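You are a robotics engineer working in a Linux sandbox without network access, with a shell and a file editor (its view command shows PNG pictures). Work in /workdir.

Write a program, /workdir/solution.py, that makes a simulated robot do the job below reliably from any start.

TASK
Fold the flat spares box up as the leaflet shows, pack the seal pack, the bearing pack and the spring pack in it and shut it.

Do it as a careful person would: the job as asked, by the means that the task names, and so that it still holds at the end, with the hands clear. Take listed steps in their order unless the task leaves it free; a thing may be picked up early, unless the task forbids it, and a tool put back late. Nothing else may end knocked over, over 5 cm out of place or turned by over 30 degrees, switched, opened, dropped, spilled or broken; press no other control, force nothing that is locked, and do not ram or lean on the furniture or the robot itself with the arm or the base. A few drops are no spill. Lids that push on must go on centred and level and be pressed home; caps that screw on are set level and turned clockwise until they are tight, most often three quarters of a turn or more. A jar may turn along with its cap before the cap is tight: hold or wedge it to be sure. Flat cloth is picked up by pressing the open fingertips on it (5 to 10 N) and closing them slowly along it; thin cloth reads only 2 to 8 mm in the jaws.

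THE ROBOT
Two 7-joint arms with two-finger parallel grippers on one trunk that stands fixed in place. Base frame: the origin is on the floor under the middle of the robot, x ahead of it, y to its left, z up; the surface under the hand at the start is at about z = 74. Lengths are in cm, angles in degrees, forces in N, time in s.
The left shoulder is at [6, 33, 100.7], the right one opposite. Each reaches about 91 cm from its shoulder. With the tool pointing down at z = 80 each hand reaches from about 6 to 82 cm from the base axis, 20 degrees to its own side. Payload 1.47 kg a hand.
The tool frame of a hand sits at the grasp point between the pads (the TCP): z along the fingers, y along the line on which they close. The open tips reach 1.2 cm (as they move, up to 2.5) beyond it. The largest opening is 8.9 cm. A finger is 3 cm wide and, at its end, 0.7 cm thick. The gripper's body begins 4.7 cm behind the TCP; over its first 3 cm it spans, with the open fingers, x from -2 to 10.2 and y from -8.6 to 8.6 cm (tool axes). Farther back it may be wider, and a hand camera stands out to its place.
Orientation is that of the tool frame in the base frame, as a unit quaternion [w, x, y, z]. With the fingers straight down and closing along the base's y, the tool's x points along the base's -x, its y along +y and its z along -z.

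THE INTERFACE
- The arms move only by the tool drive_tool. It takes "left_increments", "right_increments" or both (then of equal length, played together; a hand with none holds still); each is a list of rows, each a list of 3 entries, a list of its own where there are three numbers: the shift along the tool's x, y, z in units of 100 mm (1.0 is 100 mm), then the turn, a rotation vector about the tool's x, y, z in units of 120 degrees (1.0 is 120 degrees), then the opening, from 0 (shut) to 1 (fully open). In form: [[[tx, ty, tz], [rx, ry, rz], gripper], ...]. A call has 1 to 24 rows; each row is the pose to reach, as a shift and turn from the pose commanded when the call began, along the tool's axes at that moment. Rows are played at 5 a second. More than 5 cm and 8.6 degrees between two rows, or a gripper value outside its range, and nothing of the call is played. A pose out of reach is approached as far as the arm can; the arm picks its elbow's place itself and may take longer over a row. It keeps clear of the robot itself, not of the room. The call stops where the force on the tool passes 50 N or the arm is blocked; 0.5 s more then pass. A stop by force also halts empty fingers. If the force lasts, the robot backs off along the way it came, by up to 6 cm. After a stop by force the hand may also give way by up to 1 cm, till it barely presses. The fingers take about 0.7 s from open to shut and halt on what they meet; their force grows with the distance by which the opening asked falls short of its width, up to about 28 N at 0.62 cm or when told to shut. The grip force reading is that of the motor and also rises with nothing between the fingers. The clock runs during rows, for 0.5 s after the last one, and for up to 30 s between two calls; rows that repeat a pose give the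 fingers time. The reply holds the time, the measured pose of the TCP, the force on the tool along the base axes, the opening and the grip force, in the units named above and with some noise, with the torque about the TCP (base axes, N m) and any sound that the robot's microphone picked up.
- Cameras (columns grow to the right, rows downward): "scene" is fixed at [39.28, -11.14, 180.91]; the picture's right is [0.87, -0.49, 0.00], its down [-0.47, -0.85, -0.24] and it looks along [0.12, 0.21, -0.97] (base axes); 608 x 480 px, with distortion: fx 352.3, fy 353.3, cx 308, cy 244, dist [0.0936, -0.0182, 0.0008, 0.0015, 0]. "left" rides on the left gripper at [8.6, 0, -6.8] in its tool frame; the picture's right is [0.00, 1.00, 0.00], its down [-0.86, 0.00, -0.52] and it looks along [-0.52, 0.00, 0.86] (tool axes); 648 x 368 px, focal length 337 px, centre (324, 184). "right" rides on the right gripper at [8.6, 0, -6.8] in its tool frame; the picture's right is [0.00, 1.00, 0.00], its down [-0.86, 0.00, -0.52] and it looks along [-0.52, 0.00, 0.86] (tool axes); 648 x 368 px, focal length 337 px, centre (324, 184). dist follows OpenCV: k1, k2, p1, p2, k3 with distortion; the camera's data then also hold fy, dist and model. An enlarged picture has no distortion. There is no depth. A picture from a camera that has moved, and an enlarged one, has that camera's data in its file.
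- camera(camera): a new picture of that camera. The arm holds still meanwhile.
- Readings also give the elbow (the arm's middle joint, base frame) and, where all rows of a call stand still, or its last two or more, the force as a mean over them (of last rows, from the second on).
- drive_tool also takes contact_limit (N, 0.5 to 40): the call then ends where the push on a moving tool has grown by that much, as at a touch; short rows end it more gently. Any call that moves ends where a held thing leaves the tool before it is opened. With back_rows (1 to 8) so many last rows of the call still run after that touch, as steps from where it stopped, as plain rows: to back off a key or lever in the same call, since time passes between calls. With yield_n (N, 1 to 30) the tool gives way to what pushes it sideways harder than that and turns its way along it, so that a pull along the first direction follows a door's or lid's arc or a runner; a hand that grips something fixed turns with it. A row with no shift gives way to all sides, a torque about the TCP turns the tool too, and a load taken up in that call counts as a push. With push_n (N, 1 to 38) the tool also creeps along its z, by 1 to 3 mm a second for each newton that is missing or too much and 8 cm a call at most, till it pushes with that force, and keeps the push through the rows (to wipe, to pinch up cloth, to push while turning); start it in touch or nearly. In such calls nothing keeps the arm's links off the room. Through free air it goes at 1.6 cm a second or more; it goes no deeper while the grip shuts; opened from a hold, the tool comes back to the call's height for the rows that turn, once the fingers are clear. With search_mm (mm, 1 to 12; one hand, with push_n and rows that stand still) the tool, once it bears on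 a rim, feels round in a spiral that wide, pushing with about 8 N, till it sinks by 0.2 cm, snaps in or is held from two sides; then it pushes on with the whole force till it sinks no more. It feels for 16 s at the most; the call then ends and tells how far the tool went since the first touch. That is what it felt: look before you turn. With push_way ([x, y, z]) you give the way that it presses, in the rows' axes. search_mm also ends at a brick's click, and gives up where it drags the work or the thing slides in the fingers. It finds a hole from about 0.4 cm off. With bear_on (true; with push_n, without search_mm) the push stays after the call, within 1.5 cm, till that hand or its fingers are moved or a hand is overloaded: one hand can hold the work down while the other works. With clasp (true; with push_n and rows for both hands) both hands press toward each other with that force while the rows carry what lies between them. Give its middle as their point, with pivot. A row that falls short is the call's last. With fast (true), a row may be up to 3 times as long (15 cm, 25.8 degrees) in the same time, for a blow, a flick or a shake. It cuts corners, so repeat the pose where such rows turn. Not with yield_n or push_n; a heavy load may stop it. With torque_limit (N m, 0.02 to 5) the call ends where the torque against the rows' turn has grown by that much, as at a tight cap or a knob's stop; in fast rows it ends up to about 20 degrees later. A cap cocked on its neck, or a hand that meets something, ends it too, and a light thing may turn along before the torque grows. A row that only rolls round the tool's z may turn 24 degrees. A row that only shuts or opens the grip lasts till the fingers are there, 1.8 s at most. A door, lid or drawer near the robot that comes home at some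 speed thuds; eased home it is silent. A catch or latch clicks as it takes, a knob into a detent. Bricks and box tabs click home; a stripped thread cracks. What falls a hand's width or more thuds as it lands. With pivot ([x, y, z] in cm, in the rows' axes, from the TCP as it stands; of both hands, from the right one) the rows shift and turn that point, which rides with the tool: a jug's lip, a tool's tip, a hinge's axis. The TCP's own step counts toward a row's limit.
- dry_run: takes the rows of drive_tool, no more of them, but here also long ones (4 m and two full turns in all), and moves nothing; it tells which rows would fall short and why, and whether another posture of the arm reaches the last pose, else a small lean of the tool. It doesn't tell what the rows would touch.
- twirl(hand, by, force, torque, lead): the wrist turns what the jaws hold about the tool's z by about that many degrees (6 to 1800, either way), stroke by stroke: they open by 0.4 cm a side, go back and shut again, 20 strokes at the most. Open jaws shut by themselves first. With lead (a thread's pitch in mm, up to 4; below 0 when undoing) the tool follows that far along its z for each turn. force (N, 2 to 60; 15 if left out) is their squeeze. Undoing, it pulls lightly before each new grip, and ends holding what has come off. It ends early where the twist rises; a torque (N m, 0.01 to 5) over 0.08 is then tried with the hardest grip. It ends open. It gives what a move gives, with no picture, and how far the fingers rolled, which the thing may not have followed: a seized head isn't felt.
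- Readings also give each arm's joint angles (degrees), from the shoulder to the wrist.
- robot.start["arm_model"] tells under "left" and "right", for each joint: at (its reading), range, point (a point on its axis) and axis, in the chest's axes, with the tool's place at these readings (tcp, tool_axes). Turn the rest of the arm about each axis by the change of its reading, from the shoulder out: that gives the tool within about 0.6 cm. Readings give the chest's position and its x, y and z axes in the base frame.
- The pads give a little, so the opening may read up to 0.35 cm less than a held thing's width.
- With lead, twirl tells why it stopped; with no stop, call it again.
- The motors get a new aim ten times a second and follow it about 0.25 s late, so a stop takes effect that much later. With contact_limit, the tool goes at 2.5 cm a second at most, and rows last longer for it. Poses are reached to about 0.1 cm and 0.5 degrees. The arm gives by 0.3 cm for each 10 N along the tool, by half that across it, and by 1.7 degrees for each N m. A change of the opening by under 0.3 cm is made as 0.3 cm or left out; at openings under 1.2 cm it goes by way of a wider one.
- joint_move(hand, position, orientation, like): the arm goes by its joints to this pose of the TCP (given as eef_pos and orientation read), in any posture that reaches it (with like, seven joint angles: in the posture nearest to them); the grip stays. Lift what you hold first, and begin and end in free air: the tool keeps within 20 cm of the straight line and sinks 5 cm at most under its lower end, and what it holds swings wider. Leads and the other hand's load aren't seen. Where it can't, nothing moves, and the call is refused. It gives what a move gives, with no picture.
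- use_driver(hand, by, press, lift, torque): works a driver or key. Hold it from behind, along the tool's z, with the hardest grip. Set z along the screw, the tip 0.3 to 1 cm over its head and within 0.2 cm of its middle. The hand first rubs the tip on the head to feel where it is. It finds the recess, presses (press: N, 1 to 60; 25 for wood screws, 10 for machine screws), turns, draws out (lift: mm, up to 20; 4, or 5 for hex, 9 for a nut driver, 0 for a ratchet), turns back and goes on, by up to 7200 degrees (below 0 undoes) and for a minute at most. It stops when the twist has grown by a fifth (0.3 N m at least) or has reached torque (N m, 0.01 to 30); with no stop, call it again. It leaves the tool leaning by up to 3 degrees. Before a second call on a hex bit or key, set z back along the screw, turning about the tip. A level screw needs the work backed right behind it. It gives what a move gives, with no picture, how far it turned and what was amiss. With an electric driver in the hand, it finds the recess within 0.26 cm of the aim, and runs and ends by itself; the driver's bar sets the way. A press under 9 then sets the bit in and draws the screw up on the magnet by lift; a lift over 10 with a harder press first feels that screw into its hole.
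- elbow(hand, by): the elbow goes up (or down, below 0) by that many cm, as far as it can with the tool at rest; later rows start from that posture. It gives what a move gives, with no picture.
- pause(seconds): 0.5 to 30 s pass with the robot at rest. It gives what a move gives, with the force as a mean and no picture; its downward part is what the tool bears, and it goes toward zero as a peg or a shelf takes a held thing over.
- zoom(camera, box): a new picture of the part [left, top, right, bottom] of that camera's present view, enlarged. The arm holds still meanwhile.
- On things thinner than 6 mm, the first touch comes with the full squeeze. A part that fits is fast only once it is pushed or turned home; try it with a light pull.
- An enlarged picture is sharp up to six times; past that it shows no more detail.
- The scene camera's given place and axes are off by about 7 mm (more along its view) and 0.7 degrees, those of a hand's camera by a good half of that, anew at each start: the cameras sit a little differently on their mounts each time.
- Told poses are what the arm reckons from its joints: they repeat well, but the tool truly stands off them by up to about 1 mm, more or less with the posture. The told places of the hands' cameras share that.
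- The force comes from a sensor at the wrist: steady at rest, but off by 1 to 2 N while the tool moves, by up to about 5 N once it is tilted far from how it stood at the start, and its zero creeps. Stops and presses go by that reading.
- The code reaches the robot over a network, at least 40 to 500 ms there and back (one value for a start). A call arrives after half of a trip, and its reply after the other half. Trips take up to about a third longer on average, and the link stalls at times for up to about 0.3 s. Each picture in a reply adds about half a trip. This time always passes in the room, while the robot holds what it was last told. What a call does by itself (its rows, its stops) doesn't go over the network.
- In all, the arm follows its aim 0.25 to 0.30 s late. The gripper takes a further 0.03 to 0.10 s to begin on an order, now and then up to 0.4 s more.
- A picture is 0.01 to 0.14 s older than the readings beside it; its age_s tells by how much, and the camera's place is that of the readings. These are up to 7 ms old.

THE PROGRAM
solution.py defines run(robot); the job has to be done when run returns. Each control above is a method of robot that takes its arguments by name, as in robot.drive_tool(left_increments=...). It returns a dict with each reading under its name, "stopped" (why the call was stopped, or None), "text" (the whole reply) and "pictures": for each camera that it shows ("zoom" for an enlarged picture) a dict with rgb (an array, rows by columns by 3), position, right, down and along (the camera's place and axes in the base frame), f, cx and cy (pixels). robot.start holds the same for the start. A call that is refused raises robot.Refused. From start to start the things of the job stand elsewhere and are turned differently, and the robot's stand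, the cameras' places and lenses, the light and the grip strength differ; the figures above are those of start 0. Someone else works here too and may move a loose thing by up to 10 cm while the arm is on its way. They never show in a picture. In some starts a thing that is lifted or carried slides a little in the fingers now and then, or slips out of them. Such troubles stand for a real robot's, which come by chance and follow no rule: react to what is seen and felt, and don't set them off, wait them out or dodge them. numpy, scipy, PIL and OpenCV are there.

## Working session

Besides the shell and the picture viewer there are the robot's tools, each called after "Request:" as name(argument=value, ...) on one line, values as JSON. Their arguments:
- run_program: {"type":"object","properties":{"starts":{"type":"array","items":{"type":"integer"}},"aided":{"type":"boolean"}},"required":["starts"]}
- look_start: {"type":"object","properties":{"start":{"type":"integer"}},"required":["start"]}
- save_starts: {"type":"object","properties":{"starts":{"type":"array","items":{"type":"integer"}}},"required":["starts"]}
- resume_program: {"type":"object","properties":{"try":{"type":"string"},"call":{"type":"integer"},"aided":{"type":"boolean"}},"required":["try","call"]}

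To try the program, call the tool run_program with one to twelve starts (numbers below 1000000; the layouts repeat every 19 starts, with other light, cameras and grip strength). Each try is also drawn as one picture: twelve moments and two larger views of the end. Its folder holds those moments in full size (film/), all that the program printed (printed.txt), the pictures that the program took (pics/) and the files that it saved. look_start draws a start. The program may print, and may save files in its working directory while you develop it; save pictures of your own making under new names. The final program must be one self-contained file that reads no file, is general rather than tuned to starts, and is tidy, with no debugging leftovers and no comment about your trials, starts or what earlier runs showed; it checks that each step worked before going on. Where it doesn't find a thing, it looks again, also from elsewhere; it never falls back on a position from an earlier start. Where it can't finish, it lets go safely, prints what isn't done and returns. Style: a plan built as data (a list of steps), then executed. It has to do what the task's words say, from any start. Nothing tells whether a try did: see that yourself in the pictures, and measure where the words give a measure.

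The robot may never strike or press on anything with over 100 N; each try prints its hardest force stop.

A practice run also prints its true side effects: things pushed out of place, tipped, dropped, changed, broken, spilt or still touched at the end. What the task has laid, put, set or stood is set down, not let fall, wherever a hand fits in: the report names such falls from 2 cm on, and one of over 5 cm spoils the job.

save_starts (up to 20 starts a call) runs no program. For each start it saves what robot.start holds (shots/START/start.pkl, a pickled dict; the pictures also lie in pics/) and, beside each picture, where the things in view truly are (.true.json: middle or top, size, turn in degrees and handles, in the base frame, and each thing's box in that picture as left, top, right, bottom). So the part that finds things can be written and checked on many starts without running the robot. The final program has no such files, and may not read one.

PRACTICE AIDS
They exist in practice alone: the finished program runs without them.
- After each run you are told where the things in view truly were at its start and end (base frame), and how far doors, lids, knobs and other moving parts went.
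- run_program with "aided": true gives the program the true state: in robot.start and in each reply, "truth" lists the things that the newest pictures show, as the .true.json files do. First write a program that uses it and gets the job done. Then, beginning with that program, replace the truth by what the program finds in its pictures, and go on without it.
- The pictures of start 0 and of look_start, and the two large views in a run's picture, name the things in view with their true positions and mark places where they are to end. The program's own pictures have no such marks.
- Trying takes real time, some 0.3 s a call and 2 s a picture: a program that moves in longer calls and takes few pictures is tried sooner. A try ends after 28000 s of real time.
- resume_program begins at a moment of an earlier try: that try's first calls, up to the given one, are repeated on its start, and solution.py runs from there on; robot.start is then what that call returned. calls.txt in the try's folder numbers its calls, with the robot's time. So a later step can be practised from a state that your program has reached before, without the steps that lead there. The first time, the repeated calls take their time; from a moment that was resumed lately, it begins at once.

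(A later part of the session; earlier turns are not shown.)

```bash
cd /workdir; ls; ls dev; wc -l dev/*.py; cat dev/lib0.py
```

```text
dev
pics
runs
shots
solution.py
start0
am.py
e1.py
e10.py
e11.py
e12.py
e13.py
e14.py
e15.py
e16.py
e17.py
e18.py
e19.py
e2.py
e20.py
e21.py
e22.py
e23.py
e24.py
e25.py
e26.py
e27.py
e28.py
e3.py
e4.py
e5.py
e6.py
e7.py
e8.py
e9.py
hp
kin.py
lg
lg2
lg3
lib0.py
mk.sh
mont.py
sk1.py
sk2.py
sk3.py
sk4.py
sk5.py
sk6.py
t1.py
vis0.py
   10 dev/am.py
   23 dev/e1.py
   11 dev/e10.py
   34 dev/e11.py
   16 dev/e12.py
   36 dev/e13.py
   15 dev/e14.py
   21 dev/e15.py
   15 dev/e16.py
   16 dev/e17.py
   12 dev/e18.py
   18 dev/e19.py
   23 dev/e2.py
   31 dev/e20.py
   26 dev/e21.py
   54 dev/e22.py
   44 dev/e23.py
   17 dev/e24.py
   27 dev/e25.py
   33 dev/e26.py
   46 dev/e27.py
   26 dev/e28.py
   44 dev/e3.py
   23 dev/e4.py
   27 dev/e5.py
   29 dev/e6.py
   21 dev/e7.py
   27 dev/e8.py
   27 dev/e9.py
   73 dev/kin.py
  126 dev/lib0.py
    9 dev/mont.py
   57 dev/sk1.py
   67 dev/sk2.py
  186 dev/sk3.py
   88 dev/sk4.py
   20 dev/sk5.py
   73 dev/sk6.py
   14 dev/t1.py
   19 dev/vis0.py
 1484 total
import math
import numpy as np
import cv2
from scipy.spatial.transform import Rotation as Rot
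np.set_printoptions(precision=2, suppress=True, linewidth=200)
HANDS = ('left', 'right')
MAX_GAP = 8.9

def unit(v):
    v = np.asarray(v, float)
    return v / np.linalg.norm(v)

def turn(axis, deg):
    return Rot.from_rotvec(unit(axis) * math.radians(deg)).as_matrix()

def frame(z, y):
    z = unit(z)
    y = unit(np.asarray(y, float) - z * np.dot(y, z))
    return np.column_stack([np.cross(y, z), y, z])

DOWN = frame([0, 0, -1], [0, 1, 0])

class Pose:
    def __init__(s, p, R, g):
        s.p, s.R, s.g = np.array(p, float), np.array(R, float), float(g)
    def mix(s, o, t):
        rv = Rot.from_matrix(s.R.T @ o.R).as_rotvec()
        return Pose(s.p + (o.p - s.p) * t, s.R @ Rot.from_rotvec(rv * t).as_matrix(), s.g + (o.g - s.g) * t)
    def gap_to(s, o):
        return np.linalg.norm(o.p - s.p), math.degrees(Rot.from_matrix(s.R.T @ o.R).magnitude())
    def moved(s, d, g=None):
        return Pose(s.p + np.asarray(d, float), s.R, s.g if g is None else g)

class Rig:
    def __init__(s, robot):
        s.robot = robot
        s.last = robot.start
        s.truth = {}
        s.note(robot.start)
        s.cmd = {h: s.measured(h) for h in HANDS}
        s.n = 0
    def note(s, r):
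        if 'left_eef_pos' in r:
            s.last = r
        for t in r.get('truth') or []:
            s.truth[t['name'].replace('flat spares box ', '')] = t
    def call(s, name, **kw):
        r = getattr(s.robot, name)(**kw)
        s.n += 1
        s.note(r)
        return r
    def measured(s, h):
        r = s.last
        w, x, y, z = r[h + '_orientation']
        return Pose(r[h + '_eef_pos'], Rot.from_quat([x, y, z, w]).as_matrix(), r[h + '_finger_gap'])
    def force(s, h):
        return np.array(s.last[h + '_ft_force'])
    def sync(s, h):
        m = s.measured(h)
        s.cmd[h] = Pose(m.p, m.R, s.cmd[h].g)
    def rows(s, h, poses):
        c = s.cmd[h]
        return [[(c.R.T @ (q.p - c.p) / 10).tolist(),
                 (np.degrees(Rot.from_matrix(c.R.T @ q.R).as_rotvec()) / 120).tolist(),
                 float(np.clip(q.g / MAX_GAP, 0, 1))] for q in poses]
    def go(s, left=None, right=None, step=4.0, ang=8.0, **kw):
        ways = {h: (w if isinstance(w, list) else [w]) for h, w in (('left', left), ('right', right)) if w is not None}
        n = max(len(w) for w in ways.values())
        path = {h: [] for h in ways}
        at = {h: s.cmd[h] for h in ways}
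        for i in range(n):
            to = {h: w[min(i, len(w) - 1)] for h, w in ways.items()}
            k = max(1, *(math.ceil(max(d / step, a / ang) - 1e-6) for d, a in (at[h].gap_to(to[h]) for h in ways)))
            for h in ways:
                path[h] += [at[h].mix(to[h], (j + 1) / k) for j in range(k)]
            at = to
        total = len(next(iter(path.values())))
        for i in range(0, total, 24):
            part = {h: p[i:i + 24] for h, p in path.items()}
            r = s.call('drive_tool', **{h + '_increments': s.rows(h, p) for h, p in part.items()}, **kw)
            for h, p in part.items():
                s.cmd[h] = p[-1]
            short = [l for l in r['text'].splitlines() if 'out of reach' in l or 'short' in l]
            if r['stopped'] or short:
                for h in part:
                    s.sync(h)
                print('   stopped:', (r['stopped'] or '')[:70], short)
                return r
        return r
    def jump(s, h, pose, like=None):
        x, y, z, w = Rot.from_matrix(pose.R).as_quat()
        kw = {} if like is None else {'like': list(map(float, like))}
        r = s.call('joint_move', hand=h, position=pose.p.tolist(), orientation=[w, x, y, z], **kw)
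        s.sync(h)
        return r
    def show(s, tag=''):
        r = s.last
        print(f"[{s.n}] {tag} t={r['t']}", *[f"{h[0]}: {np.array(r[h+'_eef_pos'])} err {np.array(r[h+'_eef_pos'])-s.cmd[h].p} F{s.force(h)} g{r[h+'_finger_gap']}" for h in HANDS])
    def angles(s, look=True):
        if look:
            s.call('camera', camera='scene' if look is True else look)
        b = s.truth['flat spares box']
        print('    t', s.last['t'], 'box', b['centre'], b['yaw'], b['tilt'], {''.join(w[0] for w in k.split()) if k not in ('lid',) else k: v['now'] for k, v in s.truth.items() if 'now' in v and abs(v['now']) > 0.5})
    def boxframe(s):
        b = s.truth['flat spares box']
        yaws = [b['yaw']]
        for k, off in (('front wall', 180), ('back wall', 0), ('left side', 90), ('right side', -90)):
            if k in s.truth:
                a = s.truth[k]['axis']
                d = (math.degrees(math.atan2(a[1], a[0])) - off - b['yaw'] + 180) % 360 - 180
                if abs(d) < 1: yaws += [b['yaw'] + d] * 2
        return Box(b['centre'][:2], np.mean(yaws))

class Box:
    def __init__(s, c, yaw):
        s.c, s.yaw = np.array([c[0], c[1], 74.0]), yaw
        s.R = turn([0, 0, 1], yaw)
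    def pt(s, p):
        return s.c + s.R @ np.asarray(p, float)
    def tip(s, p, z=(0, 0, -1), x=(0, 1, 0), g=0.0, at=(0, 0, 0)):
        R = s.R @ aim(z, x)
        return Pose(s.pt(p) - R @ (np.array([0, 0, reach(g)]) + at), R, g)

def reach(g):
    return float(np.interp(g, [0, 1, 2, 3, 4, 5, 6, 7, 8, 8.9], [2.46, 2.53, 2.56, 2.53, 2.46, 2.34, 2.16, 1.93, 1.62, 1.28]))
```

```bash
cd /workdir/dev; cat kin.py sk2.py sk3.py
```

```text
class Arm:
    def __init__(s, model, chest):
        s.at = np.array(model['at'], float)
        s.lim = np.array(model['range'], float)
        s.point = np.array(model['point'], float) + chest
        s.axis = np.array([unit(a) for a in model['axis']])
        s.tcp = np.array(model['tcp'], float) + chest
        u, _, vt = np.linalg.svd(np.array(model['tool_axes'], float).T)
        s.R0 = u @ vt
    def fk(s, q):
        turns = Rot.from_rotvec(s.axis * np.radians(np.asarray(q) - s.at)[:, None]).as_matrix()
        R, t, pts, axes = np.eye(3), np.zeros(3), [], []
        for T, p, a in zip(turns, s.point, s.axis):
            pts.append(R @ p + t); axes.append(R @ a)
            t = t + R @ (p - T @ p); R = R @ T
        return R @ s.tcp + t, R @ s.R0, np.array(pts), np.array(axes)
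    def ik(s, pose, q0, rest=None, iters=60):
        q = np.array(q0, float)
        for _ in range(iters):
            p, R, pts, axes = s.fk(q)
            e = np.r_[(pose.p - p) / 30, Rot.from_matrix(pose.R @ R.T).as_rotvec()]
            J = np.vstack([np.cross(axes, p - pts).T / 30, axes.T])
            Ji = J.T @ np.linalg.inv(J @ J.T + 1e-4 * np.eye(6))
            dq = Ji @ e
            if rest is not None:
                want = np.radians(rest - q) * np.array([0, 0, 1, 0, 0.3, 0, 0])
                dq += 0.3 * (want - Ji @ (J @ want))
            big = np.abs(dq).max()
            q = np.clip(q + np.degrees(dq) * min(1, 0.3 / (big + 1e-9)), s.lim[:, 0] + 2, s.lim[:, 1] - 2)
            if big < 1e-3:
                break
        return q, np.linalg.norm(e[:3]) * 30 + np.degrees(np.linalg.norm(e[3:])) * 0.3
    def posture(s, pose):
        d = pose.p - pose.R[:, 2] * 25 - s.point[0]
        head = math.degrees(math.atan2(d[1], d[0])) * s.axis[0][2]
        best = None
        for q7 in (-120, 0, 120):
            q, err = s.ik(pose, [head, 10, 0, 90, 0, 70, q7], rest=np.zeros(7))
            cost = err * 100 + abs(q[6]) * 0.3 + abs(q[4]) + abs(q[2])
            if best is None or cost < best[0]:
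                best = cost, q, err
        return best[1], best[2]

def aim(z, x):
    z = unit(z)
    x = unit(np.asarray(x, float) - z * np.dot(x, z))
    return np.column_stack([x, np.cross(z, x), z])

def lean(deg, toward):
    t = unit([toward[0], toward[1], 0])
    return t * math.sin(math.radians(deg)) + np.array([0, 0, -math.cos(math.radians(deg))])

def setup(robot):
    g = Rig(robot)
    g.arm = {h: Arm(robot.start['arm_model'][h], np.array(robot.start['chest position'])) for h in HANDS} if 'arm_model' in robot.start else None
    return g

def hop(g, h, pose):
    q, err = g.arm[h].posture(pose)
    g.jump(h, pose, like=q)
    print('  hop', h, q, g.last[h + '_joint angles'])
    if abs(g.cmd[h].g - pose.g) > 0.2:
        g.go(**{h: pose})

import builtins
_log = open('log.txt', 'w')
def print(*a, **k):
    builtins.print(*a, **k, file=_log, flush=True)

def bear(g, h, n=12, rows=5):
    r = g.go(**{h: [g.cmd[h]] * rows}, push_n=n, bear_on=True)
    return r
SGN = {'left': 1, 'right': -1}
def other(h): return 'left' if h == 'right' else 'right'
def meanF(g, h): return np.array(g.last.get(h + '_mean force', g.force(h)))
def tipin(g, B, h, at=(0,0,0)):
    m = g.measured(h)
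    return B.R.T @ (m.p + m.R @ (np.array(at, float) + [0, 0, reach(g.cmd[h].g)]) - B.c)
def wrap(a): return (a + 180) % 360 - 180
W = Box((0, 0), 0)
def heading(a): return [math.cos(math.radians(a)), math.sin(math.radians(a)), 0]

def look(g):
    g.angles()
    return g.boxframe()

def rise(g, h, z):
    c = tipin(g, W, h)
    return g.cmd[h].moved([0, 0, max(0, z - c[2])])

def free(g, h, up=9):
    g.sync(h)
    g.go(**{h: rise(g, h, up)})
    g.sync(h)

def move_pack(g, h, name, to, yaw_to, z_to=0.0, up=4):
    t = g.truth[name]; w = t['size'][0]
    a = t['yaw'] + 90
    a = wrap(2 * (a - SGN[h] * 30)) / 2 + SGN[h] * 30
    P = lambda c, z, a, gap: Pose([c[0], c[1], 74 + z + 2.45], aim([0, 0, -1], heading(a)), gap)
    c = t['centre']
    hop(g, h, P(c, 12, a, w + 2.5))
    g.go(**{h: [P(c, 3, a, w + 2.5), P(c, 0.35, a, w + 2.5)]})
    g.go(**{h: [P(c, 0.35, a, w - 0.3)] * 3}); print(name, 'grip', g.last[h + '_finger_gap'], g.last[h + '_grasp_force'])
    w -= 0.3
    g.go(**{h: [P(c, up, a, w), P(to, up, yaw_to, w), P(to, 1 + z_to, yaw_to, w), P(to, 0.35 + z_to, yaw_to, w)]})
    g.go(**{h: [P(to, 0.35 + z_to, yaw_to, w + 1.2)] * 3 + [P(to, 10, yaw_to, w + 1.2)]})

OUTLINE = np.array([(10.3,-16.6),(10.3,-11.7),(14.0,-11.7),(14.95,-10.2),(14.95,10.2),(14.0,11.7),(10.0,11.7),(12.5,15),(13.3,17.5),(13.3,21),(9.6,23),(8.6,26.9)])
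OUTLINE = np.vstack([OUTLINE, OUTLINE[::-1] * [-1, 1]])
def drag(g, c_to, yaw_to, first=True):
    M = np.array([0, 4.0, 0])
    for it in range(14):
        B = look(g)
        G = Box(c_to, yaw_to)
        da, d = wrap(yaw_to - B.yaw), G.pt(M) - B.pt(M)
        if abs(da) < 2 and np.linalg.norm(d) < 0.8: break
        da = float(np.clip(da * 1.35, -50, 50))
        d = d * 1.05
        pts = {}
        for h in HANDS:
            u = B.R.T @ heading(90 * SGN[h] - da / 2)
            r = max(r for r in np.arange(5, 17, 0.5) if cv2.pointPolygonTest(OUTLINE.astype(np.float32), tuple((M + u * r)[:2]), True) > 1.8)
            pts[h] = B.pt(M + u * r) - B.pt(M)
        def P(h, t, z):
            T = turn([0, 0, 1], da * t)
            R = T @ aim([0, 0, -1], heading(45 * SGN[h] - da / 2))
            return Pose(B.pt(M) + d * t + T @ pts[h] + [0, 0, z + reach(0)], R, 0)
        if first:
            for h in HANDS: hop(g, h, P(h, 0, 10))
            first = False
        g.go(**{h: [P(h, 0, 4), P(h, 0, 0.5)] for h in HANDS})
        g.go(**{h: [g.cmd[h]] * 3 for h in HANDS}, push_n=4)
        for h in HANDS: g.sync(h)
        z = {h: tipin(g, W, h)[2] for h in HANDS}
        g.go(**{h: [P(h, t, z[h]) for t in np.linspace(0, 1, 15)[1:]] for h in HANDS}, push_n=4)
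        for h in HANDS: g.sync(h)
        g.go(**{h: g.cmd[h].moved([0, 0, 4]) for h in HANDS})
        for h in HANDS: g.sync(h)
def sind(a): return math.sin(math.radians(a))
def cosd(a): return math.cos(math.radians(a))

def hold(g, B, h, X, Y, n=28, tilt=15, up=9):
    s = SGN[h]
    k = dict(z=lean(tilt, [-s, 0, 0]), x=[s, 0, 0], at=(1.5, 0, 0))
    g.go(**{h: [rise(g, h, up), B.tip([X, Y, up], **k), B.tip([X, Y, 0.6], **k)]})
    bear(g, h, n, rows=6)

def lift_flap(g, B, h, hinge, out, L, pre=1.3, top=62, z0=0.0):
    hinge, out = np.array([*hinge, 0.0]), np.array([*out, 0.0])
    at = np.array([-1.5, 0, 0])
    T = lambda d, z: B.tip(hinge + out * d + [0, 0, z], x=out, at=at)
    def rep(tag):
        p = tipin(g, B, h, at) - hinge; F = B.R.T @ meanF(g, h)
        print(f'  {tag}: d {p@out:.2f} z {p[2]:.2f} Fout {F@out:.1f} Fz {F[2]:.1f}')
    g.go(**{h: [rise(g, h, 9), T(L + 1.2, 9), T(L + 1.2, 1)]})
    g.go(**{h: [T(L + 0.8, -0.05)] + [T(L - pre, 0)] * 3}, step=0.5); rep('pre')
    way = lambda t: T((L - pre) * cosd(t), (L - pre / 2) * sind(t))
    f = 4.8 / L
    g.go(**{h: [way(t * f) for t in (1.5, 3, 5, 8, 11, 15, 20, 20, 20)]}); rep('20')
    g.go(**{h: [way(t) for t in np.arange(20 * f + 5 * f, top, 7 * f)] + [way(top)] * 3}); rep('top')
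    return T, rep

def fold_side(g, B, h, over=138, dwell=10):
    s = SGN[h]
    T, rep = lift_flap(g, B, h, (s * 10.15, 0), (s, 0), 4.8)
    arc = lambda t, r, off=0.15: T(r * cosd(t) + off * sind(t), r * sind(t) - off * cosd(t))
    g.go(**{h: [arc(55, 5.1, 0), T(5.6, 2.0), T(5.6, 0.6)]})
    g.go(**{h: [T(1.2, 0.8), T(0.3, 2.9), arc(100, 3.6), arc(120, 3.6)] + [arc(over, 3.6)] * 4}, step=0.8); rep('over'); g.angles()
    g.call('pause', seconds=dwell)
    g.go(**{h: [arc(115, 3.6), arc(95, 3.6), T(1.8, 3.4), T(1.8, 7)]}, step=1.2); g.angles()

def fold_ear(g, B, h, sy, over=145, side=84, z=1.2):
    s = SGN[h]
    def P(a, z, extra=0):
        d = np.array([-s * sind(a), sy * cosd(a), 0]); n = np.array([s * cosd(a), sy * sind(a), 0])
        rho = np.interp(a, [0, 90, 145], [3.3, 3.3, 4.2])
        lean_out = cosd(side) * np.interp(a, [0, 90], [4.6, 1.5])
        c = np.array([s * (10.15 + lean_out), sy * 6.06, z]) + d * rho + n * (0.14 + 1.5 * abs(cosd(a)) + 0.9 * abs(sind(a)) + extra)
        return B.tip(c, x=[s, 0, 0])
    g.go(**{h: [rise(g, h, 6.5), P(0, 6.5, 1.2), P(0, z, 1.2)]})
    g.go(**{h: [P(a, z) for a in np.linspace(0, over, 14)] + [P(over, z)] * 2}, step=1.2)
    print('  ear', s, sy, B.R.T @ meanF(g, h)); g.angles()
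    g.go(**{h: [P(a, z) for a in np.linspace(over, 65, 6)] + [P(65, 6.5)]}); g.angles()

def slide(g, B, h, X, Y, d, tilt=15):
    hold(g, B, h, X, Y, n=6, tilt=tilt)
    g.sync(h)
    g.go(**{h: [g.cmd[h].moved(B.R @ np.array([*d, 0]) * t) for t in np.linspace(0, 1, 8)[1:]]}, push_n=6)
    free(g, h, 3)

def front_up(g, B, h, gap=5, pre=0.9, X=0):
    s = SGN[h]; L = 10.2
    def T(d, z, gap=gap, tilt=4):
        return B.tip([X, -6.43 - d, z], z=lean(tilt, [0, 1, 0]) * [1, 1, 1], x=[s, 0, 0], g=gap, at=(0, s * gap / 2, 0))
    def rep(tag):
        p = tipin(g, B, h, (0, s * g.cmd[h].g / 2, 0)); F = B.R.T @ meanF(g, h)
        print(f'  {tag}: d {-6.43-p[1]:.2f} z {p[2]:.2f} Fout {-F[1]:.1f} Fz {F[2]:.1f}')
    g.go(**{h: [rise(g, h, 9), T(L + 1.2, 9), T(L + 1.2, 1)]})
    g.go(**{h: [T(L + 0.8, -0.05)] + [T(L - pre, 0)] * 3}, step=0.5); rep('pre')
    way = lambda t: T((L - pre) * cosd(t), (L - pre / 2) * sind(t))
    g.go(**{h: [way(t) for t in (0.7, 1.5, 2.5, 4, 6, 8, 10, 10, 10)]}); rep('10'); g.angles()
    g.go(**{h: [way(t) for t in (13, 16, 20, 24, 28, 32, 32, 32)]}); rep('32'); g.angles()
    g.go(**{h: [way(t) for t in (37, 42, 48, 54, 54, 54)]}); rep('54'); g.angles()
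    g.go(**{h: [T(4, 7.3), T(2, 7), T(0.1, 6.8), T(0.1, 6.8), T(0.1, 6.8)]}, step=0.8); rep('up'); g.angles()
    g.call('camera', camera=h)
    return T, rep

def front_up(g, B, h, gap=4, n=7, X=-2):
    s = SGN[h]; L = 10.2
    def T(d, z, gap=gap, tilt=5):
        return B.tip([X, -6.43 - d, z], z=lean(tilt, [0, 1, 0]), x=[s, 0, 0], g=gap, at=(0, s * gap / 2, 0))
    def rep(tag):
        p = tipin(g, B, h, (0, s * g.cmd[h].g / 2, 0)); F = B.R.T @ meanF(g, h)
        print(f'  {tag}: d {-6.43-p[1]:.2f} z {p[2]:.2f} Fout {-F[1]:.1f} Fz {F[2]:.1f}')
        return -6.43 - p[1], p[2]
    g.go(**{h: [rise(g, h, 9), T(L + 1.2, 9), T(L + 1.2, 0.6)]})
    g.go(**{h: [g.cmd[h]] * 3}, push_n=2); g.sync(h); d, z0 = rep('table')
    g.go(**{h: [T(L + 0.6, z0 + 0.08)]})
    way = (g.cmd[h].R.T @ B.R[:, 1]).tolist()
    g.go(**{h: [g.cmd[h]] * 5}, push_n=n, push_way=way); g.sync(h); d0, z = rep('pre')
    def up(hs):
        c = g.cmd[h]; d, z = rep('from')
        ins = lambda q: (q * q) / (2 * 7.5)
        g.go(**{h: [c.moved(B.R @ [0, ins(q) - ins(z - z0), q - (z - z0)]) for q in hs] + [c.moved(B.R @ [0, ins(hs[-1]) - ins(z - z0), hs[-1] - (z - z0)])] * 2}, push_n=n, push_way=way)
        g.sync(h); rep('to'); g.angles()
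    up([0.2, 0.4, 0.6, 0.9, 1.2, 1.6, 2.0])
    up([2.4, 2.8, 3.2, 3.6, 4.0])
    up([4.3, 4.6, 4.9, 5.2])
    return T, rep

def land(g, h, pose):
    for k in range(6):
        g.go(**{h: [pose.moved([0, 0, -0.15 * k])] * 3})
        fz = meanF(g, h)[2]
        if fz > 1.5:
            print('  landed', k, fz, g.measured(h).p[2] - pose.p[2])
            return g.cmd[h].p[2] + fz / 30 - pose.p[2]

def front_up(g, B, h, gap=4, n=7, X=-2):
    s = SGN[h]; L = 10.2
    def T(d, z, gap=gap, tilt=5):
        return B.tip([X, -6.43 - d, z], z=lean(tilt, [0, 1, 0]), x=[s, 0, 0], g=gap, at=(0, s * gap / 2, 0))
    def rep(tag):
        p = tipin(g, B, h, (0, s * g.cmd[h].g / 2, 0)); F = B.R.T @ meanF(g, h)
        print(f'  {tag}: d {-6.43-p[1]:.2f} z {p[2]:.2f} Fout {-F[1]:.1f} Fz {F[2]:.1f}')
        return -6.43 - p[1], p[2]
    g.go(**{h: [rise(g, h, 9), T(L + 1.2, 9), T(L + 1.2, 0.6)]})
    z0 = land(g, h, T(L + 1.0, 0)); rep('table')
    g.go(**{h: [T(L + 0.6, z0 + 0.03), T(L - 0.2, z0 + 0.03)]}, step=0.5)
    way = (g.cmd[h].R.T @ B.R[:, 1]).tolist()
    g.go(**{h: [g.cmd[h]] * 8}, push_n=n, push_way=way); d0, z = rep('pre'); print(g.last['text'][:600])
    def up(hs):
        g.sync(h)
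        c = g.cmd[h]; d, z = rep('from')
        ins = lambda q: (q * q) / (2 * 7.5)
        g.go(**{h: [c.moved(B.R @ [0, ins(q) - ins(z - z0), q - (z - z0)]) for q in hs] + [c.moved(B.R @ [0, ins(hs[-1]) - ins(z - z0), hs[-1] - (z - z0)])] * 2}, push_n=n, push_way=way)
        rep('to'); g.angles()
    up([0.2, 0.4, 0.6, 0.9, 1.2, 1.6, 2.0])
    up([2.4, 2.8, 3.2, 3.6, 4.0])
    up([4.3, 4.6, 4.9, 5.2])
    g.sync(h)
    return T, rep

def front_up(g, B, h, gap=4, n=7, X=-2):
    s = SGN[h]; L = 10.2
    def T(d, z, gap=gap, tilt=6):
        return B.tip([X, -6.43 - d, z], z=lean(tilt, [0, 1, 0]), x=[s, 0, 0], g=gap, at=(0, s * gap / 2, 0))
    def rep(tag):
        p = tipin(g, B, h, (0, s * g.cmd[h].g / 2, 0)); F = B.R.T @ meanF(g, h)
        print(f'  {tag}: d {-6.43-p[1]:.2f} z {p[2]:.2f} Fout {-F[1]:.1f} Fz {F[2]:.1f}')
        return -6.43 - p[1], p[2]
    g.go(**{h: [rise(g, h, 9), T(L + 0.7, 9), T(L + 0.7, 0.6)]})
    z0 = land(g, h, T(L + 0.6, 0)); rep('table')
    way = (g.cmd[h].R.T @ B.R[:, 1]).tolist()
    def catch():
        g.go(**{h: [T(L + 0.5, z0), T(L - 0.3, z0)]}, step=0.5)
        g.go(**{h: [g.cmd[h]] * 6}, push_n=n, push_way=way); rep('pre')
    def up(hs, n=n):
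        g.sync(h)
        c = g.cmd[h]; d, z = rep('from')
        ins = lambda q: (q * q) / (2 * 7.5)
        g.go(**{h: [c.moved(B.R @ [0, ins(q) - ins(z - z0), q - (z - z0)]) for q in hs] + [c.moved(B.R @ [0, ins(hs[-1]) - ins(z - z0), hs[-1] - (z - z0)])] * 2}, push_n=n, push_way=way)
        rep('to'); g.angles()
    catch()
    up([0.2, 0.4, 0.6, 0.9, 1.2, 1.6, 2.0])
    up([2.4, 2.8, 3.2, 3.6, 4.0])
    g.call('pause', seconds=15); rep('dwelt'); g.angles()
    g.sync(h)
    g.go(**{h: [T(L - 0.2, 1.5), T(L + 0.5, 0.6)]}, step=1); g.angles()
    catch()
    up([0.2, 0.4, 0.6, 0.9, 1.2, 1.6, 2.0])
    up([2.4, 2.8, 3.2, 3.6, 4.0])
    up([4.3, 4.6, 4.9, 5.2])
    up([5.4, 5.6, 5.8, 6.0])
    g.sync(h)
    return T, rep

def hold_back(g, B, h, X, Y, n=28, tilt=15, up=9):
    s = SGN[h]
    u = np.array([s * sind(15), cosd(15), 0])
    k = dict(z=lean(tilt, -u), x=u, at=(1.5, 0, 0))
    g.go(**{h: [rise(g, h, up), B.tip([X, Y, up], **k), B.tip([X, Y, 0.6], **k)]})
    bear(g, h, n, rows=6)

def roller(g, B, h, X=0):
    s = SGN[h]
    def T(Y, z, gap):
        return B.tip([X, Y, z], x=[s, 0, 0], g=gap, at=(0, -s * (gap / 2 + 0.28), 0))
    def P(psi, r=3.7):
        Y = -6.43 + 0.64 * sind(psi / 2) + r * sind(psi) - 0.44 * cosd(psi)
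        z = 4.93 + 0.64 * cosd(psi / 2) + r * cosd(psi) + 0.14 * sind(psi)
        back = np.interp(psi, [110, 130], [-8.0, -6.65])
        return T(Y, z, max(Y - 0.28 - back, 4 if psi < 90 else 0))
    def rep(tag):
        p = tipin(g, B, h, (0, -s * (g.cmd[h].g / 2 + 0.28), 0)); F = B.R.T @ meanF(g, h)
        print(f'  {tag}: Y {p[1]:.2f} z {p[2]:.2f} FY {F[1]:.1f} Fz {F[2]:.1f} gap', g.last[h + '_finger_gap'], g.last[h + '_grasp_force'], [l for l in g.last['text'].splitlines() if 'sound' in l or 'click' in l])
    return T, P, rep

def hold_at(g, B, h, X, Y, az=30, n=28, tilt=18, up=9):
    s = SGN[h]
    u = np.array([s * cosd(az), sind(az), 0])
    k = dict(z=lean(tilt, -u), x=u, at=(1.5, 0, 0))
    g.go(**{h: [rise(g, h, up), B.tip([X, Y, up], **k), B.tip([X, Y, 0.6], **k)]})
    bear(g, h, n, rows=6)
```

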